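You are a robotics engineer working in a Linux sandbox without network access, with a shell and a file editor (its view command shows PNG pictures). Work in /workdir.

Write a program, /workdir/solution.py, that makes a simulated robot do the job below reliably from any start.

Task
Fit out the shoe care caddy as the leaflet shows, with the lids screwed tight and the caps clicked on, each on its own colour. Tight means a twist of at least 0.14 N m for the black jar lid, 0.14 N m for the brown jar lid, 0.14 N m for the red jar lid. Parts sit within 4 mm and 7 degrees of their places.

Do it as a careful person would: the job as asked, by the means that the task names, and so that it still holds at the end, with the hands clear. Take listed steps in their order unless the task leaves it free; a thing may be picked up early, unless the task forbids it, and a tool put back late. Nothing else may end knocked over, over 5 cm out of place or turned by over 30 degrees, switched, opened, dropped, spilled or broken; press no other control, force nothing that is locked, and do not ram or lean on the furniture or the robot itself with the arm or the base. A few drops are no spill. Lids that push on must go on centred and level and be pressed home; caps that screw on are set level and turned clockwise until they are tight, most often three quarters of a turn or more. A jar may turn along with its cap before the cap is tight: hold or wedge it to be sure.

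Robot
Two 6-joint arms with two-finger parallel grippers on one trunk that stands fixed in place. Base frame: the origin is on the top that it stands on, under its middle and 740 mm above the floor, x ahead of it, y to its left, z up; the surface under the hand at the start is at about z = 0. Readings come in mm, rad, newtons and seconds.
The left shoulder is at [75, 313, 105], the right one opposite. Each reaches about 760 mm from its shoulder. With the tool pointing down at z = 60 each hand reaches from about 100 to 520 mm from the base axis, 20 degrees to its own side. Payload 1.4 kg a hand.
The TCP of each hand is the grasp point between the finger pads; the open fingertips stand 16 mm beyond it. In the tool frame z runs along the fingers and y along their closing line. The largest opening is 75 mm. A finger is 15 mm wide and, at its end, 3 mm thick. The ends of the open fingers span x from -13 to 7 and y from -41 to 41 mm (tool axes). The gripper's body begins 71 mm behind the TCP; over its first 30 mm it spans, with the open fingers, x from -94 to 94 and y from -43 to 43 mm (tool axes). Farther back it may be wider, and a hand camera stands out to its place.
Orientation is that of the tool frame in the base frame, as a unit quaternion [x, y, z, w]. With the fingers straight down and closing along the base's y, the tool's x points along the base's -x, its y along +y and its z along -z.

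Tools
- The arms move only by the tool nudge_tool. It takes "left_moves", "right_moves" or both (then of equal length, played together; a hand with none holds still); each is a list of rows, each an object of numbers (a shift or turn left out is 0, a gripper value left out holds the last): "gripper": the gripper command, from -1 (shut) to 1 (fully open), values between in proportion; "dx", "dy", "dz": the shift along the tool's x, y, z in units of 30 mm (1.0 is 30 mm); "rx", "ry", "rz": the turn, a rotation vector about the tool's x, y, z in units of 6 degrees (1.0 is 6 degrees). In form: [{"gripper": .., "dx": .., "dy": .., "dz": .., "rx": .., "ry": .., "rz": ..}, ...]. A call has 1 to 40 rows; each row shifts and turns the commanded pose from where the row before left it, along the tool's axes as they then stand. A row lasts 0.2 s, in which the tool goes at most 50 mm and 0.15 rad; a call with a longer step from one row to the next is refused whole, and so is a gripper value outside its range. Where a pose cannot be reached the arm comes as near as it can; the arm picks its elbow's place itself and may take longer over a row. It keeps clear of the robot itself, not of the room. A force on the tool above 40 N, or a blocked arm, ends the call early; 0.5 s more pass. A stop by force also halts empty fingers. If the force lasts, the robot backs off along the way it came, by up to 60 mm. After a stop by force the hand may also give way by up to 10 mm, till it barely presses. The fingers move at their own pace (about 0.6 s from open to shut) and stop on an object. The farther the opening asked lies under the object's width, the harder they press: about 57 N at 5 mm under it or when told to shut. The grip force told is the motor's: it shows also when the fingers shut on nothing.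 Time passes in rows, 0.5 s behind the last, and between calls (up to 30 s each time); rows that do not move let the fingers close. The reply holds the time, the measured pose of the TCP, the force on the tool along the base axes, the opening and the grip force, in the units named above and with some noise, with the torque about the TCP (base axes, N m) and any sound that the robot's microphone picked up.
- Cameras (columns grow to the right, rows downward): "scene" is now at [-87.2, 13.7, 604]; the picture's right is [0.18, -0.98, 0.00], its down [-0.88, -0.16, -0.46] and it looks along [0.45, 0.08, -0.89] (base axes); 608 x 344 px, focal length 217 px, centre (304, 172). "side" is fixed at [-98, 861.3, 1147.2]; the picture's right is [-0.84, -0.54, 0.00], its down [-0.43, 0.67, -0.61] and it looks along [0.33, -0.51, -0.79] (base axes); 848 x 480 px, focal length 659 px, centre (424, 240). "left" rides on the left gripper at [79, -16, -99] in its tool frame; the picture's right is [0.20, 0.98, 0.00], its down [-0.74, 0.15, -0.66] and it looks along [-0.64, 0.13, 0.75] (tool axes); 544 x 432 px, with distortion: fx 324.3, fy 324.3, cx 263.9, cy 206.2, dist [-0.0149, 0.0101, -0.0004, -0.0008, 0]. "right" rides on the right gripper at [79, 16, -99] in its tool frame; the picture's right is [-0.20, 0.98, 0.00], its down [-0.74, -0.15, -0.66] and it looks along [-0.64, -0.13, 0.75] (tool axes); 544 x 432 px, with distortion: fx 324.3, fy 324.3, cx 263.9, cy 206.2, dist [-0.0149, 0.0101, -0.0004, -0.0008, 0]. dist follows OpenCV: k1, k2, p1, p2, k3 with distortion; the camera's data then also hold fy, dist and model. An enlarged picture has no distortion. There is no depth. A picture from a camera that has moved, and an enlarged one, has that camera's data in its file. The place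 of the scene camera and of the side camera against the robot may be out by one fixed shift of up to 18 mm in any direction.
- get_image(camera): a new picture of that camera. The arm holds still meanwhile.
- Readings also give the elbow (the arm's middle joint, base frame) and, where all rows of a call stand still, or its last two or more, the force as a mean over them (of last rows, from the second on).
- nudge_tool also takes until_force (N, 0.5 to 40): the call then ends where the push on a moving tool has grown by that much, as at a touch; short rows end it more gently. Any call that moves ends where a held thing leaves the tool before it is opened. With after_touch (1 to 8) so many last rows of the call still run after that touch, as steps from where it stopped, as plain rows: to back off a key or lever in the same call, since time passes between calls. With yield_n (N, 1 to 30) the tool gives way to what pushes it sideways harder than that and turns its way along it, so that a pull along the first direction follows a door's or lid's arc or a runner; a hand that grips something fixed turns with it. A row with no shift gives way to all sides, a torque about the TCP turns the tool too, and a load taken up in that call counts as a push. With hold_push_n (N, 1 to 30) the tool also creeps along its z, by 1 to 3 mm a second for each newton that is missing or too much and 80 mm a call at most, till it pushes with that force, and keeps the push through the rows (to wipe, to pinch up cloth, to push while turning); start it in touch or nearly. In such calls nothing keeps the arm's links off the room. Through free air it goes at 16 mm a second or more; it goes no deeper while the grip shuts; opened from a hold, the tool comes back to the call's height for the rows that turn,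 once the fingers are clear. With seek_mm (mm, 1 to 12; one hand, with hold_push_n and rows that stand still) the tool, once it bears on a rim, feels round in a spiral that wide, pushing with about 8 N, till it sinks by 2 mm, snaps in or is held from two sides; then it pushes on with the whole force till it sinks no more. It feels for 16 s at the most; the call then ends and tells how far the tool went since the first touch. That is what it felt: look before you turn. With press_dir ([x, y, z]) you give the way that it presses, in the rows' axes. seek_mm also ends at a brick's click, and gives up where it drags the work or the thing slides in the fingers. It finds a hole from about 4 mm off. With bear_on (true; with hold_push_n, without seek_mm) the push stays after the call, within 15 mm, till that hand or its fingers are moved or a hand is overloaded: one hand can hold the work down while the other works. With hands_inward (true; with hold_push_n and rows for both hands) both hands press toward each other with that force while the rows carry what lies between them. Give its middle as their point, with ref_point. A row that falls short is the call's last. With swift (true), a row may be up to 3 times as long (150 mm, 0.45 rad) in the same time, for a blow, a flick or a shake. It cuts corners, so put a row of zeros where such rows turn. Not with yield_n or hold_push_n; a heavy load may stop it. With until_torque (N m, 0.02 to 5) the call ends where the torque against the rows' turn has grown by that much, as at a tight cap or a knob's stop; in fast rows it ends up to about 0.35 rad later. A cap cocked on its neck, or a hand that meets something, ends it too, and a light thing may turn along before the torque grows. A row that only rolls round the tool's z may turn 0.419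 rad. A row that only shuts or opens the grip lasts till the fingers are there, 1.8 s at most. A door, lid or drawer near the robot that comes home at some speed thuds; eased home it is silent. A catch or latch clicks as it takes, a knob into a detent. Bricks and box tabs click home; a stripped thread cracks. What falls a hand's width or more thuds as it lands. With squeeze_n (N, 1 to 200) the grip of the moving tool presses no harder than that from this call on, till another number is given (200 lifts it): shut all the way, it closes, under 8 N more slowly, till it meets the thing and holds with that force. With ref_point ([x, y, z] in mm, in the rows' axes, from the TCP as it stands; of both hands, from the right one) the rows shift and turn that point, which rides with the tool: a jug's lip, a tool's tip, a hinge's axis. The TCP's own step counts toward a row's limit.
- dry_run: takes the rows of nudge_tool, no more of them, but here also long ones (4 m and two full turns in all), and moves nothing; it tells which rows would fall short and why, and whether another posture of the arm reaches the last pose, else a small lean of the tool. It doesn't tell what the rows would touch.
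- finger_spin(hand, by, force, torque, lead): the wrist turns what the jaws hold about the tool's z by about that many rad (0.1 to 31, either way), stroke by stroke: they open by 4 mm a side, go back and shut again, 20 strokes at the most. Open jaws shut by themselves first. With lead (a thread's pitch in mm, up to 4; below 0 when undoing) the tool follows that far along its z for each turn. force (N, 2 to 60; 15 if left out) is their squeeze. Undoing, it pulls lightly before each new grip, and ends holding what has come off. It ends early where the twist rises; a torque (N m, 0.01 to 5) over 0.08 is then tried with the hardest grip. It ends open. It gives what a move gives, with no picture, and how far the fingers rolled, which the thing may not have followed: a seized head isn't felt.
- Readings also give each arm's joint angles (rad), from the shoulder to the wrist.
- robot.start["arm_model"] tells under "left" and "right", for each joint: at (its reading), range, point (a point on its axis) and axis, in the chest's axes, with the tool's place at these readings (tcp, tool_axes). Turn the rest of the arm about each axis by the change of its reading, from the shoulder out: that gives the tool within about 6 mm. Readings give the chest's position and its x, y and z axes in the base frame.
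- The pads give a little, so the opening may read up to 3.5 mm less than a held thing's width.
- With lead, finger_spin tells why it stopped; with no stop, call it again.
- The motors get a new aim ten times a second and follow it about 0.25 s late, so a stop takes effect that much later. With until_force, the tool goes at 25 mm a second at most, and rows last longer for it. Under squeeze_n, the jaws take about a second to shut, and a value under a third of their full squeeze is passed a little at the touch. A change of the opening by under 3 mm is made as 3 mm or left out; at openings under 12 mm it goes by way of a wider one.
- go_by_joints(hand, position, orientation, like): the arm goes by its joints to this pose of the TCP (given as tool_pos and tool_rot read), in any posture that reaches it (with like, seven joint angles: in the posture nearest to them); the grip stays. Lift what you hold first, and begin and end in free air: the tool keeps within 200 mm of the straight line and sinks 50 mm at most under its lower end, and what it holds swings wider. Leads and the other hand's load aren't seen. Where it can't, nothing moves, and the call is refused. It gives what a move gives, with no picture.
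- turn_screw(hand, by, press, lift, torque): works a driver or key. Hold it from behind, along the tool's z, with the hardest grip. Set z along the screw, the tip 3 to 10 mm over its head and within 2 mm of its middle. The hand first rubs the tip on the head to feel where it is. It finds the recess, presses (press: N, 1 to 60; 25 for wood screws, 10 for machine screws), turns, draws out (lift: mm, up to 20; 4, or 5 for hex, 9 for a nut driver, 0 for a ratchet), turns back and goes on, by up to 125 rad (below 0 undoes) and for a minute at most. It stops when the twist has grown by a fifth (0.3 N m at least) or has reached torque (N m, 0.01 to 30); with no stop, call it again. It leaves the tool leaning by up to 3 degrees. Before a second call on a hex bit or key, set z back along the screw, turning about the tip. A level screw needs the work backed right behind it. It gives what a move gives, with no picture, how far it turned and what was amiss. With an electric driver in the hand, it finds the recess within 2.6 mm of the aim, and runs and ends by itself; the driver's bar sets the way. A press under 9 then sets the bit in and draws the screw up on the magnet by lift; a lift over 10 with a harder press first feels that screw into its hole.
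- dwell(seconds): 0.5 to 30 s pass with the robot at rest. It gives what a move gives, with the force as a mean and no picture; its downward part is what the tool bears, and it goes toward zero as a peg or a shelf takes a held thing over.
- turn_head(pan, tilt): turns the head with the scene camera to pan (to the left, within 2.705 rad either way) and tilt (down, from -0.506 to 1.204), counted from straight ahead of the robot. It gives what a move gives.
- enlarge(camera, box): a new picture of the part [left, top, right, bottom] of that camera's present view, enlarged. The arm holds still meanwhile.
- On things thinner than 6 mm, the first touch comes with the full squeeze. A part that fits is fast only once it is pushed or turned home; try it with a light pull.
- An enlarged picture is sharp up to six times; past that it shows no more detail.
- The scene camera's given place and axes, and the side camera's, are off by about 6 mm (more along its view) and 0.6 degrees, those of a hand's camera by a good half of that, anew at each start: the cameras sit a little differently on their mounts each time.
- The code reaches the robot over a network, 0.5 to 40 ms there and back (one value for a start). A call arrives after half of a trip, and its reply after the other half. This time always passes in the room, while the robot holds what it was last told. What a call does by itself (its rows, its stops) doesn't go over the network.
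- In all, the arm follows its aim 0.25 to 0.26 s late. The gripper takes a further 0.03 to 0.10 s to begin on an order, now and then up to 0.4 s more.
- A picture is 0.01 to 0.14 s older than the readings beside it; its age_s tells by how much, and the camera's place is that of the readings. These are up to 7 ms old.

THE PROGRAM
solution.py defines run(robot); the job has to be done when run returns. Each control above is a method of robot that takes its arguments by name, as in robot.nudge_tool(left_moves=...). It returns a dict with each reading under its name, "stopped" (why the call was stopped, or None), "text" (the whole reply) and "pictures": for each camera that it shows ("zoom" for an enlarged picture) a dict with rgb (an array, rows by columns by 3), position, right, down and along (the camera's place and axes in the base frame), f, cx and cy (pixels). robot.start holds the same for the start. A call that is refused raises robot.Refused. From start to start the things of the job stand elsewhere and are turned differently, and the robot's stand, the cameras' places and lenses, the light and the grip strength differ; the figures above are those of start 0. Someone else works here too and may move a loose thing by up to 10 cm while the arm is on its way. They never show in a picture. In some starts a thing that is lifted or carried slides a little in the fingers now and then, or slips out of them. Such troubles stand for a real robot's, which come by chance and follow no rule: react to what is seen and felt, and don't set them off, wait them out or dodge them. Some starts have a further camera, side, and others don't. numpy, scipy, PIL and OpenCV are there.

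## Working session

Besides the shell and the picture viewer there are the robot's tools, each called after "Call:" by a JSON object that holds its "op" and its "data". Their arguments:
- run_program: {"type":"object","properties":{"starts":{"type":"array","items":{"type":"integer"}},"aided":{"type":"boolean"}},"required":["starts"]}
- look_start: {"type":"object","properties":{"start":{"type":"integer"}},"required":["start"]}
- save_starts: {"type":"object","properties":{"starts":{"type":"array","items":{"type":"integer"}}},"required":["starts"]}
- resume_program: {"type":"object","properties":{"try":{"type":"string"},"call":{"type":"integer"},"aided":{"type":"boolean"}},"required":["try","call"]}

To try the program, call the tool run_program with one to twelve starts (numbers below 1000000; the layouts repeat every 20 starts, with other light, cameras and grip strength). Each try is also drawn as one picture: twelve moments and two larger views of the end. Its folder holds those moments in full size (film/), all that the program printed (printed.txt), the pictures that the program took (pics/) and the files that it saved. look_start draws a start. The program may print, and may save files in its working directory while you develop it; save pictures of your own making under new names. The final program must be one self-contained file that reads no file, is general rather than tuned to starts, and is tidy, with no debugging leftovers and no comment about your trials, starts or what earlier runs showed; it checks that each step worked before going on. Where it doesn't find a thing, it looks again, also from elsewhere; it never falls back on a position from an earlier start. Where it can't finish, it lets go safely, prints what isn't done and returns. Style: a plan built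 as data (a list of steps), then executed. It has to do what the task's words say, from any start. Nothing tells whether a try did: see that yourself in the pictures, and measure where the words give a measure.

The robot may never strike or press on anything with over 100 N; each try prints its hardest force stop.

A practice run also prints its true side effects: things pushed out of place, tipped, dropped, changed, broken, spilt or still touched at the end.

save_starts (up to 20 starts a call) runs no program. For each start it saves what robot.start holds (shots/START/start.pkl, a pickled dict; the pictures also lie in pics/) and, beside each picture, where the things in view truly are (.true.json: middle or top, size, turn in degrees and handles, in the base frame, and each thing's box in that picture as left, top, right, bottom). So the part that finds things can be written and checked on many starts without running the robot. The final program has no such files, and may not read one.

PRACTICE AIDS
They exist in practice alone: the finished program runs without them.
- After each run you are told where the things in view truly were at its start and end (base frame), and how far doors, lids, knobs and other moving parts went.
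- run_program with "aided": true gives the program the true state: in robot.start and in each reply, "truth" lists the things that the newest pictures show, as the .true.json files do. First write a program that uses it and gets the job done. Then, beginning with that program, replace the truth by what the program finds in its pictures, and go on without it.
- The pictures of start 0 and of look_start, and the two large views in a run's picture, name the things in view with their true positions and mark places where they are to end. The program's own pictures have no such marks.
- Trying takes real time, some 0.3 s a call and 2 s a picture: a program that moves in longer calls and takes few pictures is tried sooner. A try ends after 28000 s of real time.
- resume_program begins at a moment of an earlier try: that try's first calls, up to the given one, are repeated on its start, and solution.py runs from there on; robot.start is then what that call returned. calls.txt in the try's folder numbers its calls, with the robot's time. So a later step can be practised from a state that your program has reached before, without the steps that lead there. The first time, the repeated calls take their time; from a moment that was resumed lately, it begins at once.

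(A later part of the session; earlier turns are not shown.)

```bash
cd /workdir; ls; ls dev; wc -l dev/*.py; cat solution.py
```

```text
dev
pics
runs
shots
solution.py
start0
tab.py
tab.txt
__pycache__
basic.py
belief.py
bundle.py
dbg.py
devlog.py
dims.py
e1.py
e2.py
e3.py
e4.py
ed.py
f1.py
f2.py
f3.pkl
f3.py
g0.py
g1.pkl
g1.py
g2.py
g3.pkl
g3.py
g4.py
g5.py
g6.py
g7.py
h1.py
h2.py
h3.py
h4.py
h5.py
h6.py
handling.py
k0.py
k1.py
kin.py
lg
mock.py
models.py
mont.py
offl.py
p1.py
parts.py
planning.py
refit.py
rig.py
s1.pkl
s1.py
s2.py
s3.py
s4.py
s5.py
s6.py
s7.py
solid.py
spring.py
survey.py
t1.py
t2.pkl
t2.py
t3.py
t4.py
t5.py
vision.py
vision_v1.txt
vv.py
x.py
    69 dev/basic.py
   171 dev/belief.py
    30 dev/bundle.py
    30 dev/dbg.py
    83 dev/devlog.py
    32 dev/dims.py
    44 dev/e1.py
   172 dev/e2.py
    48 dev/e3.py
    26 dev/e4.py
     4 dev/ed.py
    13 dev/f1.py
    20 dev/f2.py
    39 dev/f3.py
    14 dev/g0.py
    40 dev/g1.py
    12 dev/g2.py
    19 dev/g3.py
    34 dev/g4.py
    39 dev/g5.py
    30 dev/g6.py
    61 dev/g7.py
    16 dev/h1.py
    13 dev/h2.py
    17 dev/h3.py
    41 dev/h4.py
    46 dev/h5.py
    36 dev/h6.py
   282 dev/handling.py
    27 dev/k0.py
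    18 dev/k1.py
   129 dev/kin.py
    40 dev/mock.py
   138 dev/models.py
    18 dev/mont.py
     7 dev/offl.py
    43 dev/p1.py
    92 dev/parts.py
   236 dev/planning.py
    37 dev/refit.py
   159 dev/rig.py
    23 dev/s1.py
    18 dev/s2.py
    16 dev/s3.py
    21 dev/s4.py
    10 dev/s5.py
    14 dev/s6.py
    27 dev/s7.py
   153 dev/solid.py
    12 dev/spring.py
   214 dev/survey.py
    17 dev/t1.py
    21 dev/t2.py
    16 dev/t3.py
    11 dev/t4.py
    10 dev/t5.py
   377 dev/vision.py
    30 dev/vv.py
   138 dev/x.py
  3553 total
import os
os.environ['OMP_NUM_THREADS']='1'
import sys
sys.path.insert(0,'/workdir/dev')
from handling import *
def run(robot):
    s=refresh(restore(robot,'025_start12',193)); D.calls=256
    for a in s.arms: a.read(robot.start); a.aimed=a.reading
    part=s.things['black lid']; part.put(pose([0,0,34.3]),part.spread(0.5,0.5),part.parent); part.done=True
    s.glide(s.leg.arm,s.leg.target.back)
    for step in PLAN[7:12]:
        part=s.things[step.name]
        while True:
            leg=s.leg=s.next_leg(part)
            s.take(part,leg); s.bring(part,leg)
            if step.action=='click' and leg.base:
                s.line_up(part,leg); checkpoint(s,'over '+part.name); return
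            s.insert(part,leg); s.release(part,leg); checkpoint(s,'set '+part.name)
            if leg.base: break
        if step.action=='screw': s.screw(part)
        part.done=True; checkpoint(s,'done '+part.name)
```

```bash
cd /workdir/dev; cat handling.py
```

```text
from survey import *

# ---------------------------------------------------------------- handling

WIDE, NARROW = 6.0, 3.5  # the gap between each open finger and a part that it takes, or lets go
TIGHT = 0.14  # N m
PITCH, RUN = 3.0, 3.7  # of a lid's thread, and how far a lid goes down on it


class Handler(Survey):
    """Takes parts and brings them to where they go, under the eyes of the cameras."""

    def doubt(self, thing):
        """How a thing may have moved without anybody having taken it away."""
        if isinstance(thing.parent, Arm):
            pads = adjoint(inv(thing.local) @ pose(PAD))
            return pads @ spread_of([3, 0.3, 3], [1.5, 6, 1.5]) @ pads.T
        if thing.parent is self.things["rack"]:
            return thing.spread([1, 1, 0.1], 1.5)
        if thing.parent is not None:
            return thing.spread([2, 2, 3], 3)
        keep = np.diag([1, 1, 1, 1, 1, 0.01 if isinstance(thing, Part) and thing.kind.round else 1])
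        return keep @ in_axes(thing.frame, spread_of([6, 6, 0.1], [0.1, 0.1, 4])) @ keep

    def confirm(self, view, thing):
        """Fit a thing where it should be or near there, and take in what is seen."""
        fit = self.fit(view, thing)
        if isinstance(thing, Thing) and fit.count >= 15 and not (fit.good and fit.share > 0.7):
            wider = self.fit(view, thing, self.doubt(thing))
            if wider.good and (not fit.good or wider.share > fit.share + 0.1):
                thing.loosen(self.doubt(thing))
                fit = wider
        if fit.good:
            self.accept(view, thing, fit)
        return fit

    def look(self, arm, *things):
        view = self.hand_view(arm)
        return [self.confirm(view, thing) for thing in things]

    # ---- planning

    def spots(self, part):
        """Free places on the table where a part can be stood for a new grasp, the handiest first."""
        places = np.array([(x, y, 20.0) for x in range(150, 500, 25) for y in range(-400, 250, 25)])
        room = np.full(len(places), 70.0)
        for shape, frame in [*self.bodies(part, self.things["mat"], *self.arms), (STAND, np.eye(4))]:
            for z in (4, 20, 45):
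                room = np.minimum(room, shape.distance(apply(inv(frame), places * [1, 1, 0] + z * UP)))
        reach = np.array([np.hypot(places[:, 0] - 60, places[:, 1] - 300 * side) for side in SIDE.values()])
        costs = np.abs(reach - 340).max(0) - 3 * room
        found = []
        for k in np.argsort(costs):
            level = self.level_under(part, pose(places[k]))
            if room[k] > part.kind.width / 2 + 18 and level is not None and (level == 0 or room[k] > 55):
                rest = pose([*places[k, :2], level])
                found += [rest] if all(gap(rest, other)[0] > 70 for other in found) else []
        return found[:7]

    def next_leg(self, part, room=2.0):
        """The carry to make now: to the part's seat, or to a spot from where that is easier."""
        planner, base = Planner(part, self.bodies(part, *self.arms), room), self.things[part.step.base]
        rise = 15 if part.parent is None else min(part.kind.depth, 22 if part.kind.depth > 40 else FAR) + 8
        lying = part.frame[2, 2] < 0.7

        def start(arm, hold):
            return planner.stance(arm, hold, part.frame, rise, WIDE)

        def goal(arm, hold):
            return planner.stance(arm, hold, base.frame @ part.seat, part.kind.depth + 14, NARROW)

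        best = planner.leg(self.arms, start, goal, lying)
        bound = np.inf if best is None else best.cost - 10
        if bound > 6 and part.kind.stands:
            for rest in self.spots(part):
                def spot(arm, hold, rest=rest):
                    return planner.stance(arm, hold, rest, 15, WIDE)

                second = planner.leg(self.arms, spot, goal, False, bound)
                first = second and planner.leg(self.arms, start, spot, lying, bound - second.cost)
                if first:
                    best, bound, base = first, first.cost + second.cost - 2, None
        if best is None and room > 0:
            return self.next_leg(part, -1.0)
        if best is None:
            raise Trouble(f"the {part.name} can't be reached")
        grasp = inv(part.frame) @ best.source.tool
        best.base, best.seat = base, (np.eye(4) if base is None else inv(base.frame)) @ best.target.tool @ inv(grasp)
        log('leg', part.name, best.arm.hand, 'to', base and base.name, 'cost %.1f' % best.cost, 'hold', inv(best.hold)[:3, 3], inv(best.hold)[:3, 2])  # dev
        return best

    # ---- taking and bringing

    def reach(self, part, leg):
        """Put the open fingers round a part."""
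        arm, source = leg.arm, leg.source
        grasp, back = inv(part.frame) @ source.tool, inv(source.tool) @ source.back
        ground = part.parent or self.things["mat"]
        things = [thing for thing in (ground.parent, ground, part) if thing and thing.known]
        for other in self.arms:
            if other is not arm:
                self.park(other)
        self.travel(arm, arm.joints_for(source.back), min(part.kind.width + 2 * WIDE, 75))
        if not self.look(arm, *things)[-1].good:
            raise Trouble(f"the {part.name} is not where it was")
        if gap(arm.frame, part.frame @ grasp @ back)[0] > 2.5:
            self.glide(arm, part.frame @ grasp @ back)
        self.glide(arm, part.frame @ grasp, pace=8)
        self.look(arm, *things)
        if gap(arm.frame, part.frame @ grasp)[0] > 1.5:
            self.glide(arm, part.frame @ grasp)

    def take(self, part, leg):
        arm, source = leg.arm, leg.source
        self.reach(part, leg)
        self.grip(arm, 0, squeeze_n=part.kind.squeeze)
        if not part.fills(arm.opening):
            raise Trouble(f"the fingers missed the {part.name}")
        self.clasp(arm, part)
        self.glide(arm, shifted(arm.frame, source.lifted[:3, 3] - source.tool[:3, 3]), pace=6)
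        self.look(arm, part)

    def clasp(self, arm, part):
        """The fingers have shut on a part, which centres it between them."""
        local = inv(arm.frame) @ part.frame
        axis = 2 if part.kind.round else 1
        wanted = unit(local[:3, axis] * ([1, 0, 1] if part.kind.round else [0, 1, 0]))
        local = pose(PAD) @ pose(rotation=expm(np.cross(local[:3, axis], wanted))) @ pose(-PAD) @ local
        local[1, 3] = 0
        pads = adjoint(inv(local) @ pose(PAD))
        part.put(local, pads @ spread_of([1, 0.3, 1], [0.8, 1.5, 0.8]) @ pads.T + spread_of(0.01, 0.001), arm)
        arm.load = part

    def seat_of(self, leg):
        return leg.seat if leg.base is None else leg.base.frame @ leg.seat

    def over(self, leg, height, turn=0.0):
        """The tool's pose that holds the part this far over its seat, and turned so far clockwise."""
        hold = leg.arm.load.local if leg.arm.load else leg.hold
        return self.seat_of(leg) @ pose(height * UP, rot("z", -turn)) @ inv(hold)

    def height(self, leg):
        return leg.arm.load.frame[2, 3] - self.seat_of(leg)[2, 3]

    def approach(self, leg):
        """Joint angles that lead down to just over the seat."""
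        arm, part = leg.arm, leg.arm.load
        q = inverse(arm.hand, self.aim(arm, self.over(leg, part.kind.depth + 10)))
        return Planner(part, self.bodies(arm, part)).ladder(arm, q, arm.opening, (part, part.local))[0][3::-1]

    def bring(self, part, leg):
        """Carry the part to its seat, and have a look from well above."""
        self.travel(leg.arm, self.approach(leg)[0])
        part.loosen(self.doubt(part) / 30)
        self.look(leg.arm, *self.surroundings(leg))
        self.follow(leg.arm, self.approach(leg)[-3:], pace=15)

    def surroundings(self, leg):
        return [self.things["caddy"], leg.arm.load, *([leg.base] if isinstance(leg.base, Part) else [])]

    def line_up(self, part, leg):
        """Set the part right over its seat, as the hand's camera and the head see it."""
        self.look(leg.arm, *self.surroundings(leg))
        view = self.head_view(part.frame[:3, 3], 1000 if part.kind.round else 800)
        for thing in self.surroundings(leg):
            self.confirm(view, thing)
        log('rel', twist_of(self.seat_of(leg), part.frame) * [1, 1, 1, 57, 57, 57], 'sd', np.sqrt(np.diag(self.belief.relative(leg.base or self.head, part)[2]))[:3])  # dev
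        self.glide(leg.arm, self.over(leg, part.kind.depth + 3), pace=4)

    def lower(self, leg, height, pace=2.5, **options):
        self.glide(leg.arm, self.over(leg, height), pace, touch=True, **options)
        log('lower', round(height, 1), twist_of(self.seat_of(leg), leg.arm.load.frame) * [1, 1, 1, 57, 57, 57])  # dev
        return self.height(leg)

    def sink(self, leg):
        """Lower the part bit by bit; False if it comes to bear before it is home."""
        top = min(self.height(leg), leg.arm.load.kind.depth) - 7
        return all(self.lower(leg, height) < max(height + 5, 2.5) for height in np.linspace(top, -3, int(top / 10) + 2))

    def feel(self, part, leg):
        """Feel round for the opening from its rim; True if the part has dropped in."""
        arm, before = leg.arm, self.height(leg)
        self.nudge(arm, [arm.aimed] * 2, hold_push_n=8, seek_mm=6, press_dir=(-arm.frame[2, :3]).tolist())
        if self.height(leg) > before - 3:
            return False
        local = inv(leg.base.frame) @ part.frame
        self.belief.absorb(leg.base, part, pose([*leg.seat[:2, 3], local[2, 3]], local[:3, :3]),
                           np.diag([2.0, 2.0, 0, 0, 0, 0]), with_prior=False)
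        return True

    def insert(self, part, leg):
        for attempt in range(4):
            self.line_up(part, leg)
            if self.sink(leg) or (part.kind.round or attempt) and self.feel(part, leg) and self.sink(leg):
                self.lower(leg, 0)
                return
            self.glide(leg.arm, self.over(leg, part.kind.depth + 8), pace=4)
        raise Trouble(f"the {part.name} doesn't go in")

    def press(self, leg, force, sunk=0.0):
        """Bear on the part with about this force; gives how far the aim then lies below the seat."""
        for _ in range(7):
            self.glide(leg.arm, self.over(leg, -sunk), pace=3, touch=True)
            missing = force - np.linalg.norm(leg.arm.force)
            if abs(missing) < 3:
                break
            sunk += min(missing / 3.2, 5)
        return sunk

    def release(self, part, leg):
        arm, arm.load = leg.arm, None
        self.grip(arm, max(part.kind.width + 2 * NARROW, 13))
        part.put(leg.seat, part.spread([0.5, 0.5, 0.3], 0.5), leg.base)
        self.things["caddy"].loosen(spread_of([2, 2, 0], [0, 0, 1]))
        self.glide(arm, arm.frame @ inv(leg.target.tool) @ leg.target.back, pace=8)
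        self.look(arm, self.things["caddy"], part)
        log('seated', part.name, twist_of(leg.seat, part.local) * [1, 1, 1, 57, 57, 57])  # dev

    # ---- screwing

    def turning_leg(self, lid):
        """A grasp to turn a lid by.  The soft wrist pushes along the fingers,
        so tilted ones also wedge the jar against its ring."""
        planner, legs = Planner(lid, self.bodies(lid, *self.arms)), []
        for tilt, cost in ((40, 0.0), (30, 0.5), (20, 2.0), (50, 2.5), (0, 5.0), (-20, 5.0)):
            hold = inv(pose([0, 0, 10.5], tool_axes(0, deg(tilt))) @ pose(-PAD))
            for arm in self.arms:
                stance = planner.turning_stance(arm, hold, lid.parent.frame @ lid.seat, 5, NARROW)
                if stance:
                    legs.append(Leg(arm, hold, stance, stance, cost + stance.cost, lid.parent,
                                    inv(lid.parent.frame) @ stance.rest))
        if not legs:
            raise Trouble(f"there is no room to turn the {lid.name}")
        return min(legs, key=lambda leg: leg.cost)

    def swing(self, leg, height, start, end, pace, **options):
        """Turn the hand about the seat's axis."""
        poses = eased(lambda share: self.aim(leg.arm, self.over(leg, height, start + share * (end - start))), pace)
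        return self.nudge(leg.arm, poses, **options)

    def twist(self, leg, count):
        """The clockwise torque about the seat's axis, as the mean of some readings."""
        arm, readings = leg.arm, []
        for k in range(count):
            if k:
                self.call("dwell", seconds=0.5)
            readings.append(arm.moment[2] + np.cross(arm.frame[:3, 3] - self.seat_of(leg)[:3, 3], arm.force)[2] / 1000)
        return float(np.mean(readings))

    def stroke(self, leg, force, sunk):
        """Grip the lid, turn it under a push, and let go; gives the twist reached and how far the push went."""
        arm, sweep = leg.arm, leg.target.sweep
        self.grip(arm, 0, squeeze_n=200)
        if not leg.arm.opening > LID.width - 4:
            raise Trouble("the fingers missed the lid")
        sunk = self.press(leg, force, sunk)
        if self.swing(leg, -sunk, 0, sweep, 25, touch=True)["stopped"]:
            raise Trouble("the hand was stopped while it turned a lid")
        twist = self.twist(leg, 5 if force > 20 else 2)
        self.glide(arm, self.over(leg, 0, sweep), touch=True)
        self.grip(arm, LID.width + 2 * NARROW)
        self.swing(leg, 0, sweep, 0, 40)
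        return twist, sunk

    def screw(self, lid):
        """Run the lid down under a light push.  Then tighten it under a hard one, which keeps the jar from turning."""
        leg, caddy = self.turning_leg(lid), self.things["caddy"]
        log('turning', leg.arm.hand, 'cost %.1f' % leg.cost, 'sweep %.0f' % np.degrees(leg.target.sweep), inv(leg.hold)[:3, 2])  # dev
        self.reach(lid, leg)
        turned, sunk, twists = 0.0, 3.0, []
        while sum(twist > 1.25 * TIGHT for twist in twists[-2:]) < 2:
            if turned > deg(900):
                raise Trouble(f"the {lid.name} doesn't get tight")
            hard = turned > deg(450) or turned > deg(150) and max(twists[2:], default=0) > 0.1
            twist, sunk = self.stroke(leg, 30 if hard else 10, sunk)
            turned, twists = turned + leg.target.sweep, twists + [twist]
            leg.seat[2, 3] = lid.seat[2, 3] - min(turned / (2 * np.pi) * PITCH, RUN)
            lid.put(leg.seat.copy(), lid.spread([0.5, 0.5, 0.8], 0.5), leg.base)
            caddy.loosen(spread_of([1, 1, 0], [0, 0, 0.3]))
            self.look(leg.arm, caddy, lid)
            log('stroke %.0f' % np.degrees(turned), 'twist %.2f' % twist, 'sunk %.1f' % sunk, lid.local[:3, 3], truth_of(lid.step.colour))  # dev
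        self.glide(leg.arm, leg.arm.frame @ inv(leg.target.tool) @ leg.target.back, pace=8)
```

```bash
cd /workdir/dev; cat rig.py; cat parts.py
```

```text
from planning import *
from devlog import *  # dev

# --------------------------------------------------------------------- rig


class Trouble(Exception):
    """A step did not go as expected."""


def rows_between(poses):
    """The rows of nudge_tool that lead from each pose to the next."""
    twists = [twist_of(a, b) / np.repeat([30.0, deg(6)], 3) for a, b in zip(poses, poses[1:])]
    return [dict(zip(("dx", "dy", "dz", "rx", "ry", "rz"), map(float, twist))) for twist in twists]


def eased(place, pace):
    """Poses along place(0..1) that start and stop gently, at most pace mm apart."""
    probes = [place(share) for share in np.linspace(0, 1, 7)]
    length = 6 * max(max(d, 330 * a) for d, a in map(gap, probes, probes[1:])) / pace
    count = int(np.ceil(length + min(2.0, 0.5 * length) + 1e-6))
    speeds = np.minimum(np.minimum(np.arange(count), np.arange(count)[::-1]) + 1, 3)
    return [place(share) for share in np.cumsum(speeds) / speeds.sum()]


class Rig:
    """The robot with its cameras, and what is known of the things around it."""

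    def __init__(self, robot):
        self.robot, self.belief, self.things = robot, Belief(), {}
        self.arms = [Arm(self.belief, hand) for hand in SIDE]
        self.head = Node(self.belief, np.eye(4), np.zeros((6, 6)))
        self.wide = None
        for arm in self.arms:
            arm.read(robot.start)
            arm.aimed = arm.reading

    def call(self, control, **arguments):
        reply = getattr(self.robot, control)(**arguments)
        for arm in self.arms:
            arm.read(reply)
        log_call(self, control, arguments, reply)  # dev
        return reply

    # ---- moving

    def nudge(self, arm, poses, grip=None, touch=False, **options):
        """One call that leads the arm's reading through these poses; grip is an opening in mm.
        In touch with something, the arm is meant to lag behind its aim."""
        rows = rows_between([arm.aimed, *poses]) or [{}]
        if grip is not None:
            rows[0]["gripper"] = float(np.clip(grip / 37.5 - 1, -1, 1))
        reply = self.call("nudge_tool", **{arm.hand + "_moves": rows}, **options)
        log_spring(arm, [] if reply["stopped"] else poses)  # dev
        if reply["stopped"] or "hold_push_n" in options:
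            arm.aimed = arm.reading
        elif poses:
            scatter = 0.3 + max(np.multiply(gap(arm.aimed, poses[-1]), [1, 300])) / 150
            arm.aimed = blend(poses[-1], arm.reading, 0.0 if touch else min(scatter, 1.0))
        if arm.load and not arm.load.fills(arm.opening):
            part, arm.load = arm.load, None
            part.put(part.frame, part.spread(10, 10))
            part.known = False
            raise Trouble(f"the {part.name} slipped out of the fingers")
        return reply

    def follow(self, arm, stations, grip=None, pace=40.0):
        """Pass through these joint angles in free air."""
        poses = []
        for a, b in zip([arm.q, *stations], stations):
            poses += eased(lambda share: forward(arm.hand, a + share * (b - a)), pace)
        for first in range(0, len(poses), 40):
            stopped = self.nudge(arm, poses[first:first + 40], grip)["stopped"]
            if stopped:
                raise Trouble(f"the {arm.hand} arm was stopped on its way: {stopped}")

    def aim(self, arm, tool):
        """What the arm reads when its tool truly has this pose."""
        q = arm.joints_for(tool)
        if slack(q) < -0.02:
            raise Trouble(f"the {arm.hand} arm can't reach there")
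        return forward(arm.hand, q)

    def glide(self, arm, tool, pace=12.0, grip=None, **options):
        """Take the tool along a straight line to a pose."""
        start = arm.frame @ inv(arm.reading) @ arm.aimed
        poses = eased(lambda share: self.aim(arm, blend(start, tool, share)), max(pace, gap(start, tool)[0] / 30))
        return self.nudge(arm, poses, grip, **options)

    def grip(self, arm, opening, **options):
        return self.nudge(arm, [], opening, **options)

    # ---- looking

    def bodies(self, *without):
        """The shapes and poses of all that is known, but for the given things and arms."""
        found = [(thing.shape, thing.frame) for thing in self.things.values()
                 if thing.known and getattr(thing.parent, "known", True) and thing not in without]
        for arm in self.arms:
            found += [] if arm in without else [(arm.shape, arm.frame), *arm.links()]
        return found

    def view_of(self, camera, picture):
        view = View(picture, camera.frame)
        view.camera = camera
        balance(view, self.bodies())
        log_view(self, view, picture)  # dev
        return view

    def hand_view(self, arm):
        return self.view_of(arm.camera, self.robot.get_image(camera=arm.hand)["pictures"][arm.hand])

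    def head_view(self, point, focal):
        """An enlarged view from the head around a point in the room."""
        self.wide.frame = self.head.frame
        half = self.wide.size / 2 * self.wide.f / focal
        middle = np.clip(self.wide.project(point), half, self.wide.size - half)
        reply = self.robot.enlarge(camera="scene", box=[*map(float, middle - half), *map(float, middle + half)])
        return self.view_of(self.head, reply["pictures"]["zoom"])

    def fit(self, view, thing, doubt=0.0):
        """Fit a thing in a view, starting from the belief with some more doubt."""
        view.frame, frame = view.camera.frame, thing.frame
        riders = [other for other in self.things.values() if other.done and other.parent is thing]
        spread, others = self.belief.relative(view.camera, thing)[2] + doubt, self.bodies(thing, *riders)

        def edges_at(place):
            return outline(view, thing.shape, place, others, [(rider.shape, rider.local) for rider in riders])

        points, tangents = edges_at(frame)[:2]
        if len(points) < 8:
            return Fit(frame, np.zeros((6, 6)))
        scale = view.f * np.mean(1 / np.linalg.norm(apply(frame, points) - view.frame[:3, 3], axis=1))
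        if scale > 1.2 * thing.finest:
            view, scale = view.shrunk(scale / thing.finest), thing.finest
        jacobian = edge_geometry(view, frame, points, tangents)[2]
        blur = np.sqrt(np.mean(np.sum(jacobian @ spread * jacobian, 1)))
        fit = align(view, edges_at, frame, frame, spread, (5, 3, 2, 2)) if blur < 3.5 else Fit(frame, np.zeros((6, 6)))
        if fit.merit < (0.75 if blur < 2.5 else 0.85) and blur > 1.0:
            searched = search(view, edges_at, frame, spread)
            fit = searched if searched.merit > fit.merit + 0.02 else fit
        fit.good = fit.merit > 0.5 and fit.count >= min(15 + 4 * blur, 150)
        # Neighbouring edges share their errors, so many count little more than a few.
        fit.trust = min(40 / max(fit.count, 40) * 0.5 / (0.25 + (0.25 * scale) ** 2), 1.0)
        log_fit(self, view, thing, fit, blur, spread)  # dev
        return fit

    def accept(self, view, thing, fit):
        """Correct the belief by a fit."""
        self.belief.absorb(view.camera, thing, inv(view.camera.frame) @ fit.frame, fit.information, fit.trust)

    def sight(self, view, thing, doubt=None):
        """Look for a thing where it should be, and take in what is seen."""
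        fit = self.fit(view, thing, 0.0 if doubt is None else doubt)
        if fit.good:
            if doubt is not None:
                thing.loosen(doubt)
            self.accept(view, thing, fit)
        return fit
from belief import *

# ------------------------------------------------------------------- parts

PAD = np.array([-2.0, 0.0, 8.0])  # the middle of the finger pads, in the tool's frame


@dataclass(frozen=True)
class Kind:
    build: object  # makes the shape
    width: float  # between the fingers
    spots: tuple  # (x, z) where the pads may take it, the best first
    depth: float  # how far it goes into or onto its seat
    squeeze: float = 200.0
    round: bool = True
    stands: bool = True  # on the bare table


DIVIDER = Kind(divider_shape, 6.0, ((28, 29), (45, 29), (-15, 29), (-45, 29)), 42.0, round=False, stands=False)
PANEL = Kind(panel_shape, 6.0, ((0, 104), (62, 84), (-62, 84), (85, 58), (-85, 58)), 42.0, round=False, stands=False)
HORN = Kind(horn_shape, 4.0, ((0, 90),), 28.3, round=False, stands=False)
JAR = Kind(jar_shape, 50.0, ((0, 27),), 9.6)
LID = Kind(lid_shape, 52.0, ((0, 10.5), (0, 12.5), (0, 15)), 8.0)
BOTTLE = Kind(bottle_shape, 30.0, ((0, 60), (0, 45)), 17.6)
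CAP = Kind(cap_shape, 29.8, ((0, 14), (0, 17)), 19.0)
DAUBER = Kind(dauber_shape, 25.0, ((0, 96),), 29.6, stands=False)


@dataclass(frozen=True)
class Step:
    """One line of the leaflet: a part, what it goes on, and where on that."""
    name: str
    kind: Kind
    colour: str
    base: str
    seat: tuple  # x, y, z and turn (degrees) in the base's frame
    action: str = "insert"
    racked: tuple = None  # x and y of its holder on the rack


PLAN = [
    Step("first divider", DIVIDER, None, "caddy", (-47.5, 0, FLOOR, 90), racked=(0, -55)),
    Step("second divider", DIVIDER, None, "caddy", (47.5, 0, FLOOR, 90), racked=(0, -110)),
    Step("handle panel", PANEL, None, "caddy", (0, 0, FLOOR, 0), racked=(0, 0)),
    Step("black jar", JAR, "black", "caddy", (-95, -45, FLOOR, 0)),
    Step("brown jar", JAR, "brown", "caddy", (0, -45, FLOOR, 0)),
    Step("red jar", JAR, "red", "caddy", (95, -45, FLOOR, 0)),
    Step("black lid", LID, "black", "black jar", (0, 0, 38, 0), "screw"),
    Step("brown lid", LID, "brown", "brown jar", (0, 0, 38, 0), "screw"),
    Step("red lid", LID, "red", "red jar", (0, 0, 38, 0), "screw"),
    Step("white bottle", BOTTLE, "white", "caddy", (-76, 49, FLOOR, 0)),
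    Step("blue bottle", BOTTLE, "blue", "caddy", (114, 49, FLOOR, 0)),
    Step("white cap", CAP, "white", "white bottle", (0, 0, 74, 0), "click"),
    Step("blue cap", CAP, "blue", "blue bottle", (0, 0, 74, 0), "click"),
    Step("black dauber", DAUBER, "black", "caddy", (-117, 49, FLOOR, 0), racked=(-35, -177)),
    Step("brown dauber", DAUBER, "brown", "caddy", (-22, 49, FLOOR, 0), racked=(35, -177)),
    Step("red dauber", DAUBER, "red", "caddy", (73, 49, FLOOR, 0), racked=(-105, -177)),
    Step("shoe horn", HORN, None, "caddy", (20, 49, FLOOR, 0), racked=(100, -177)),
]


class Part(Thing):
    finest = 2.2

    def __init__(self, belief, step):
        kind = step.kind
        super().__init__(belief, step.name, kind.build(PAINT[step.colour]) if step.colour else kind.build())
        self.step, self.kind = step, kind
        self.seat = pose(step.seat[:3], rot("z", deg(step.seat[3])))
        sides = np.vstack([self.shape.edges(np.array(eye))[0] for eye in ((FAR, 0, 0), (0, FAR, 0))])
        self.skin = sides[np.unique((sides // 7).astype(int), axis=0, return_index=True)[1]]

    def spread(self, shift, turn):
        """As spread_of; a round part's turn about its own axis is of no interest."""
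        return spread_of(shift, np.broadcast_to(turn, 3) * [1, 1, 0.01 if self.kind.round else 1])

    def fills(self, opening):
        """Whether shut fingers that stand this far apart can be holding the part."""
        return 0.85 * self.kind.width - 1.5 < opening < self.kind.width + 3

    def resting(self, xy, axes, level):
        """The pose with these axes whose middle is over xy and that touches the level."""
        lowest = (np.vstack(self.shape.corners) @ axes[2]).min()
        return pose([*(xy - (axes @ self.shape.middle)[:2]), level - lowest], axes)

    def attitudes(self):
        """The ways it can stand or lie on a flat top, the likeliest first."""
        turns = [rot("z", a) for a in np.arange(0, 2 * np.pi, deg(15))]
        lying = [turn @ rot("x", np.pi / 2) for turn in turns]
        if not self.kind.round:
            return [turns[:12], lying]
        return [[np.eye(3)], lying, [rot("x", np.pi)]]
```

```bash
cd /workdir/dev; cat survey.py; cat devlog.py; cat lg; cat vv.py
```

```text
from rig import *

# ------------------------------------------------------------------ survey

def in_axes(frame, spread):
    """A covariance given in the room's axes, in those of a frame."""
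    turn = np.kron(np.eye(2), frame[:3, :3].T)
    return turn @ spread @ turn.T


def on_table(thing, frame):
    """The nearest pose flat on the table, and how unsure that is."""
    flat = pose([*frame[:2, 3], 0], rot("z", np.arctan2(frame[1, 0], frame[0, 0])))
    return flat, spread_of([10, 10, 0.2], [0.03, 0.03, 4])


def headings(angles):
    return [rot("z", deg(angle)) for angle in angles]


# The things that stand about: name, shape, the middle and the radius of the part
# of the table to search first, and the headings to try.
FURNISHINGS = [
    ("caddy", caddy_shape(), (310, 60), 220, headings(range(0, 180, 10))),
    ("rack", rack_shape(), (420, 400), 200, headings(range(-110, -69, 5))),
    ("mat", mat_shape(), (330, -230), 200, headings(range(-16, 17, 8))),
    ("low tub", tub_shape(152.4, 82.7, 51.4, 40, (25, 75, 160)), (340, -480), 140, headings(range(-16, 17, 8))),
    ("high tub", tub_shape(145, 115, 103, 95, (185, 115, 135)), (330, 670), 140, headings(range(-12, 13, 6))),
    ("leaflet", leaflet_shape(), (470, 80), 140, headings(range(-6, 7, 6))),
]
TILES = [(x, y) for y in (-280, 50, 380) for x in (390, 215)]  # enlarged head views that cover the table


class Survey(Rig):
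    """Finds the things on the table, and finds out how the cameras and arms sit."""

    def poised(self, arm, swing, radius, height):
        place = np.array([60, 300 * SIDE[arm.hand], height]) + radius * rot("z", swing)[:, 0]
        return inverse(arm.hand, pose(place, tool_axes(swing, deg(25))))

    def parking(self, arm):
        return self.poised(arm, SIDE[arm.hand] * deg(95), 400, 240)

    def travel(self, arm, goal, grip=None):
        """Take the hand and its load to these joint angles, round what is in the way."""
        load = arm.load and (arm.load, arm.load.local)
        planner = Planner(arm.load, self.bodies(arm, arm.load))
        stations = planner.way(arm, arm.q, goal, max(arm.opening, grip or 0), load)
        if stations is None:
            raise Trouble(f"there is no free way for the {arm.hand} arm")
        self.follow(arm, stations[1:] or [goal], grip)

    def park(self, arm):
        if np.abs(arm.q - self.parking(arm)).max() > 0.2:
            self.travel(arm, self.parking(arm))

    def wake(self):
        """Raise the arms out of the head's view, and see how each camera sits over its fingers."""
        for arm in self.arms:
            self.sight(self.view_of(arm.camera, self.robot.start["pictures"][arm.hand]), arm)
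            rungs = Planner(None, []).ladder(arm, arm.q, arm.opening, None)[0]
            self.follow(arm, [*rungs[1:9], self.poised(arm, arm.q[0], 330, 240), self.parking(arm)])
        self.call("turn_head", pan=0.0, tilt=1.0)
        picture = self.robot.get_image(camera="scene")["pictures"]["scene"]
        self.head.put(View(picture).told, spread_of(11, 0.6))
        self.wide = self.view_of(self.head, picture)

    def judge(self, view, thing, frame, settle):
        """Try a thing near a pose: how well it fits the view (0 to 1), and where.
        settle gives the nearest pose in which it can rest, and how unsure that is."""
        score, thing.known = 0.0, True
        for _ in range(2):
            thing.put(*settle(thing, frame))
            fit = self.fit(view, thing)
            score, frame = fit.share * colour_fit(view, thing.shape, fit.frame, self.bodies(thing)), fit.frame
            if fit.count < 15 or score < 0.15:
                break
        thing.known = False
        return score * min(fit.count / (15 + 0.1 * len(thing.shape.points)), 1), frame

    def adopt(self, view, thing, frame, settle):
        """Take a thing as found; where it stands on the table tells nothing about the camera."""
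        thing.put(*settle(thing, frame))
        thing.known = True
        fit = self.fit(view, thing)
        thing.loosen(in_axes(thing.frame, spread_of([100, 100, 0], 0)))
        self.accept(view, thing, fit)

    def find_furnishing(self, thing, middle, radius, axes):
        view, thing.known = self.wide, False
        view.frame = self.head.frame
        frames = scan(view, thing.shape, [pose([*middle, 0], turn) for turn in axes], self.bodies(), radius, 8, 3)
        if frames:
            view = self.head_view(frames[0][:3, 3] if thing.name == "leaflet" else apply(frames[0], thing.shape.middle), 500)
        if thing.name == "caddy":
            frames += [frame @ pose(rotation=rot("z", np.pi)) for frame in frames]
        trials = [self.judge(view, thing, frame, on_table) for frame in frames]
        log('furnishing', thing.name, [(round(s, 2), f[:2, 3].round()) for s, f in trials])  # dev
        score, frame = max(trials, key=lambda trial: trial[0], default=(0, None))
        if score > 0.15:
            self.adopt(view, thing, frame, on_table)
        return thing.known

    def terrain(self, points):
        """The height of the top under each point, and how far that is from changing."""
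        level, margin = np.zeros(len(points)), np.full(len(points), FAR)
        for mat in (self.things["mat"], self.things["rack"]):
            if mat.known:
                local = apply(inv(mat.frame), points)
                beyond = np.maximum(mat.shape.low - local, local - mat.shape.high)[:, :2].max(1)
                level[beyond < 0], margin = MAT_TOP, np.minimum(margin, np.abs(beyond))
        return level, margin

    def level_under(self, part, frame):
        """The height of the top that a loose part rests on; None if it is astride a mat's edge."""
        level, margin = self.terrain(apply(frame, np.vstack([part.shape.middle, *part.shape.corners])))
        return MAT_TOP if level[0] and margin[0] > 4 else 0.0 if not level.any() and margin.min() > 2 else None

    def settled(self, part, frame):
        """The nearest pose in which a part can rest, and how unsure that is."""
        level, middle = self.level_under(part, frame), apply(frame, part.shape.middle)[:2]
        if level is None:
            corners = apply(frame, np.vstack(part.shape.corners))
            rest, room = shifted(frame, (self.terrain(corners)[0] - corners[:, 2]).max() * UP), spread_of([5, 5, 1], 8)
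        else:
            axes = min((a for attitude in part.attitudes() for a in attitude), key=lambda a: -a[2] @ frame[2, :3])
            if part.kind.round and abs(axes[2, 2]) < 0.5:
                flat = rot("z", np.arctan2(frame[0, 2], -frame[1, 2])) @ rot("x", np.pi / 2)
            else:
                sine = np.cross(frame[:3, :3] @ axes[2], UP)
                flat = expm(unit(sine) * np.arcsin(np.linalg.norm(sine))) @ frame[:3, :3]
            rest, room = part.resting(middle, flat, level), spread_of([5, 5, 0.3], [0.1, 0.1, 8])
        keep = np.diag([1, 1, 1, 1, 1, 0.01 if part.kind.round else 1])
        return rest, keep @ in_axes(rest, room) @ keep + spread_of(0.01, 0.001)

    def spot(self, view, part, middle, radius):
        """Search a view for a loose part around a point; True if it is there."""
        part.known, view.frame = False, view.camera.frame
        best, rivals = (0.36, None), self.bodies()
        for attitude, chance in zip(part.attitudes(), (1.0, 0.95, 0.7)):
            frames = [part.resting(np.array(middle[:2]), axes, MAT_TOP / 2) for axes in attitude]
            free = [frame for frame in scan(view, part.shape, frames, rivals, radius, 4, 20)
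                    if view.inside(view.project(apply(frame, part.skin))).all()
                    and clearances(np.c_[apply(frame, part.skin), np.zeros(len(part.skin))], rivals).min() > -7]
            for frame in free[:3]:
                score, frame = self.judge(view, part, frame, self.settled)
                log('   spot', part.name, f'{score:.2f}', frame[:3, 3], frame[2, :3])  # dev
                best = (score * chance, frame) if score * chance > best[0] else best
            if best[0] > (0.8 if part.kind in (BOTTLE, CAP) else 0.5):
                break
        if best[1] is not None:
            self.adopt(view, part, best[1], self.settled)
        return part.known

    def find_parts(self, parts, tiles):
        """Search the table for parts from the head, tile by tile."""
        for part in parts:
            part.known = False
        for tile in tiles:
            missing = [part for part in parts if not part.known]
            view = missing and self.head_view([*tile, 20], 650)
            for part in missing:
                self.spot(view, part, tile, 260)

    def overlook(self, arm, point, turn, tilt):
        """Joint angles at which the hand's camera looks at a point from well above."""
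        away = point[:2] - [60, 300 * SIDE[arm.hand]]
        planner, options = Planner(None, self.bodies(arm)), []
        for extra in range(-30, 41, 10):
            for distance in (290, 330, 370, 420, 470):
                axes = tool_axes(np.arctan2(away[1], away[0]) + deg(turn), deg(tilt + extra))
                camera = pose(rotation=axes) @ arm.camera.local @ pose(rotation=rot("x", -deg(8)))
                q = arm.joints_for(pose(point - distance * camera[:3, 2] - camera[:3, 3], axes))
                cost = awkwardness(arm, q) + abs(extra) / 20 + distance / 200
                if cost < np.inf and clearances(arm_skin(arm, q, 75), planner.bodies).min() > 45:
                    options.append((cost, q))
        return min(options, key=lambda entry: entry[0], default=(None, None))[1]

    def calibrate(self, arm):
        """Look at known things from a few postures, which shows how the arm's readings are off."""
        landmarks = [self.things[name] for name in ("caddy", "rack", "mat") if self.things[name].known]
        own = self.things["rack" if arm.hand == "left" else "mat"]
        caddy = self.things["caddy"]
        for thing, turn, tilt in ((own, 0, 0), (caddy, 30, -10), (caddy, -30, 10)):
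            q = self.overlook(arm, apply(thing.frame, thing.shape.middle), turn, tilt) if thing.known else None
            if q is not None:
                self.travel(arm, q)
                view = self.hand_view(arm)
                self.sight(view, arm)
                for other in sorted(landmarks, key=lambda other: other is not thing):
                    self.sight(view, other)
                log('arm', arm.hand, np.degrees(arm.errors[:9]), arm.errors[9:12])  # dev
        self.park(arm)

    def survey(self):
        for name, shape, *_ in FURNISHINGS:
            self.things[name] = Thing(self.belief, name, shape)
        for step in PLAN:
            self.things[step.name] = Part(self.belief, step)
        parts = [self.things[step.name] for step in PLAN]
        for part in parts:
            if part.step.racked:
                part.put(pose([*part.step.racked, MAT_TOP]), part.spread([0.6, 0.4, 0.2], 0.5), self.things["rack"])
                part.known = True
        self.wake()
        for name, _, middle, radius, axes in FURNISHINGS:
            thing = self.things[name]
            if not self.find_furnishing(thing, middle, radius, axes) and name in ("caddy", "rack"):
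                if not self.find_furnishing(thing, (330, 0), 600, headings(range(0, 360, 10))):
                    raise Trouble(f"the {name} is not to be seen")
        loose = [part for kind in (JAR, BOTTLE, LID, CAP) for part in parts if part.kind is kind]
        self.find_parts(loose, TILES)
        for arm in self.arms:
            self.calibrate(arm)
import os, pickle, time, cv2, numpy as np
from vision import *
np.set_printoptions(precision=2,suppress=True,linewidth=200)
class D: f=None; views=0; calls=0; clock=0; t0=time.time(); on=True; truth=None
def log(*a):
    if not D.on: return
    if D.f is None: D.f=open('log.txt','a')
    print(*a,file=D.f,flush=True)
def log_call(rig,control,args,r):
    D.clock=r['clock']
    if not D.on: return
    hs=[h for h in SIDE if h+'_moves' in args or args.get('hand')==h]
    opt={k:v for k,v in args.items() if not k.endswith('_moves')}
    for a in rig.arms:
        if a.hand in hs:
            rows=args.get(a.hand+'_moves',[]); g=[x['gripper'] for x in rows if 'gripper' in x]
            extra=[l for l in r['text'].split('\n') if l.strip() and not any(l.startswith(p) for p in('clock','left_','right_','chest','head','left joints','right joints','truth'))]
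            log(f"#{D.calls} t={r['clock']:.1f} {a.hand[0]} {control[:5]} n={len(rows)} {opt or ''} {'g=%.1f'%(37.5*(1+g[0])) if g else ''} tool={a.frame[:3,3]} F={a.force} M={a.moment} w={a.opening} ff={r[a.hand+'_finger_force']}",r['stopped'] or '',' | '.join(extra)[:400])
def log_view(rig,view,picture):
    D.views+=1; view.number=D.views
    if not D.on: return
    os.makedirs('v',exist_ok=True)
    p={k:v for k,v in picture.items() if k!='rgb'}; p['png']=cv2.imencode('.png',picture['rgb'])[1]
    p['frame']=view.frame; p['things']={n:t.frame for n,t in rig.things.items() if t.known}
    p['arms']={a.hand:(a.frame,a.opening,a.reading) for a in rig.arms}
    p['truth']=D.truth
    pickle.dump(p,open(f'v/{D.views}.pkl','wb'))
    log(f"view {D.views} #{D.calls} cam={view.frame[:3,3]} f={view.f:.0f} cpu={time.process_time():.0f} wall={time.time()-D.t0:.0f}")
def log_fit(rig,view,thing,fit,blur,spread):
    if not D.on: return
    t=twist_of(thing.frame,fit.frame); name=getattr(thing,'name',None) or thing.hand
    log(f"   fit v{view.number} {name}: share {fit.share:.2f} n {fit.count} blur {blur:.1f} d {t[:3]} {np.degrees(t[3:])} chi {np.sqrt(t@np.linalg.solve(spread,t)):.1f}")
    with open(f'v/{view.number}.fits','ab') as f: pickle.dump((name,inv(view.frame)@fit.frame,fit.share,fit.count,inv(view.frame)@thing.frame),f)
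class Counted:
    """Counts the calls, as calls.txt does."""
    def __init__(s,robot): s._r=robot; s.start=robot.start; s.Refused=getattr(robot,'Refused',Exception)
    def __getattr__(s,n):
        f=getattr(s._r,n)
        def g(**k):
            D.calls+=1
            r=f(**k)
            if r.get('truth'): D.truth=r['truth']
            return r
        return g
def checkpoint(job,tag):
    if not D.on: return
    os.makedirs('ck',exist_ok=True)
    robot=job.robot; job.robot=None
    pickle.dump((job,D.calls,D.views),open(f'ck/{D.calls}.pkl','wb')); job.robot=robot
    log(f'=== checkpoint {D.calls} {tag}')
def restore(robot,run,call):
    import glob
    job,D.calls,D.views=pickle.load(open(glob.glob(f'/workdir/runs/{run}*/ck/{call}.pkl')[0],'rb'))
    job.robot=Counted(robot)
    return job
def refresh(job):
    import survey,belief,parts
    S={n:s for n,s,*_ in survey.FURNISHINGS}
    for n,t in job.things.items():
        if n in S: t.shape=S[n]
    for st in parts.PLAN:
        new=parts.Part(belief.Belief(),st); t=job.things[st.name]
        for k,v in new.__dict__.items():
            if k in('shape','step','kind','seat','skin') or k not in t.__dict__: setattr(t,k,v)
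    for t in job.things.values(): t.__dict__.setdefault('done',False)
    new=type(job)(job.robot)
    for k,v in new.__dict__.items():
        if k not in job.__dict__: setattr(job,k,v)
    for a,b in zip(job.arms,new.arms):
        for k,v in b.__dict__.items():
            if k not in a.__dict__: setattr(a,k,v)
    return job
def log_truth(*names):
    if not D.truth: return
    T=D.truth['things'] if isinstance(D.truth,dict) else D.truth
    log('   truth',[{k:v for k,v in t.items() if k not in('box','size')} for t in T if any(n in t['name'] for n in names)])
def log_spring(arm,poses):
    if D.on and poses and np.linalg.norm(arm.force)+10*np.linalg.norm(arm.moment)>4:
        with open('spring.pkl','ab') as f: pickle.dump((arm.hand,inverse(arm.hand,poses[-1]),arm.q,arm.force,arm.moment),f)
def truth_of(key):
    if not D.truth: return ''
    T=D.truth['things'] if isinstance(D.truth,dict) else D.truth
    return ' '.join(f"{t['centre']} y{t['yaw']:.0f} t{t['tilt']}" for t in T if key in t['name'] and 'daub' not in t['name'])
#!/bin/bash
# lg run [from-pattern] : compact log
f=$(ls -d /workdir/runs/$1* | head -1)/log.txt
sed -n "/${2:-.}/,\$p" $f | sed -E 's/ +/ /g; s/\[ /[/g; s/ \]/]/g; s/ cpu=[0-9]+ wall=[0-9]+//; s/ nudge//' | cut -c1-${W:-190}
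"""vv.py run views cols scale [crop] : overlay logged views (last good fit per thing, else belief)"""
from dbg import *
from survey import *
import glob
D.on=False
def shapes():
    S={n:s for n,s,*_ in FURNISHINGS}; b=Belief()
    for s in PLAN: S[s.name]=Part(b,s).shape
    return S
def rundir(r): return glob.glob(f'/workdir/runs/{r}*')[0]
def loadview(r,n):
    p=pickle.load(open(f'{rundir(r)}/v/{n}.pkl','rb')); p['rgb']=cv2.imdecode(p['png'],1); fits=[]
    if os.path.exists(f'{rundir(r)}/v/{n}.fits'):
        f=open(f'{rundir(r)}/v/{n}.fits','rb')
        while True:
            try: fits.append(pickle.load(f))
            except EOFError: break
    v=View(p,p['frame']); return v,p,fits
def show(r,n,scale,crop=None,raw=False):
    v,p,fits=loadview(r,n); S=shapes()
    B={k:(S[k],f) for k,f in p['things'].items()}
    for h,(f,o,_) in p['arms'].items(): B[h]=(gripper_shape(round(o)),f); S[h]=B[h][0]
    best={}
    for name,rel,sh,cnt,prior in fits:
        if cnt and sh>=best.get(name,0)-0.02: best[name]=sh; B[name]=(S[name],v.frame@rel)
    names=list(B); balance(v,list(B.values()))
    return overlay(v,list(B.values()),draw=[] if raw else [names.index(k) for k in best],scale=scale,crop=crop)
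if __name__=='__main__':
    a=sys.argv; ns=eval(a[2]); crop=eval(a[5]) if len(a)>5 else None
    montage([show(a[1],abs(n),float(a[4]),crop,n<0) for n in ns],int(a[3]),labels=ns)
```

```bash
cd /workdir/dev; W=170 ./lg 027 | tail -20; python vv.py 027 "[68]" 1 2
```

```text
#257 t=518.2 l n=7 tool=[259.16 100.07 95.91] F=[-0.2 0.7 -1.3] M=[-0.04 0.03 0.02] w=58.8 ff=0.1 
leg brown lid right to brown jar cost 6.8 hold [-2. 0. 23.] [0. 0. -1.]
#258 t=532.0 l n=31 tool=[21.59 695.01 240.55] F=[-0.2 1.9 1.4] M=[-0.05 0. 0.] w=58.8 ff=0.1 
#259 t=537.0 r n=21 g=64.0 tool=[183.68 -379.94 73.19] F=[-0.4 0. 0.5] M=[0.02 0.03 0.] w=63.8 ff=0.1 
view 68 #260 cam=[108.01 -404.14 167.76] f=324
 fit v68 mat: share 0.85 n 75 blur 2.3 d [1.96 -3.36 -0.64] [-0.28 0.02 -0.05] chi 2.8
 fit v68 brown lid: share 0.40 n 183 blur 0.9 d [-1.02 0.47 1.35] [-0.15 0.18 -0.13] chi 2.0
 fit v68 brown lid: share 0.40 n 181 blur 11.6 d [-1.07 0.47 1.26] [-0.16 0.18 -0.03] chi 1.4
```

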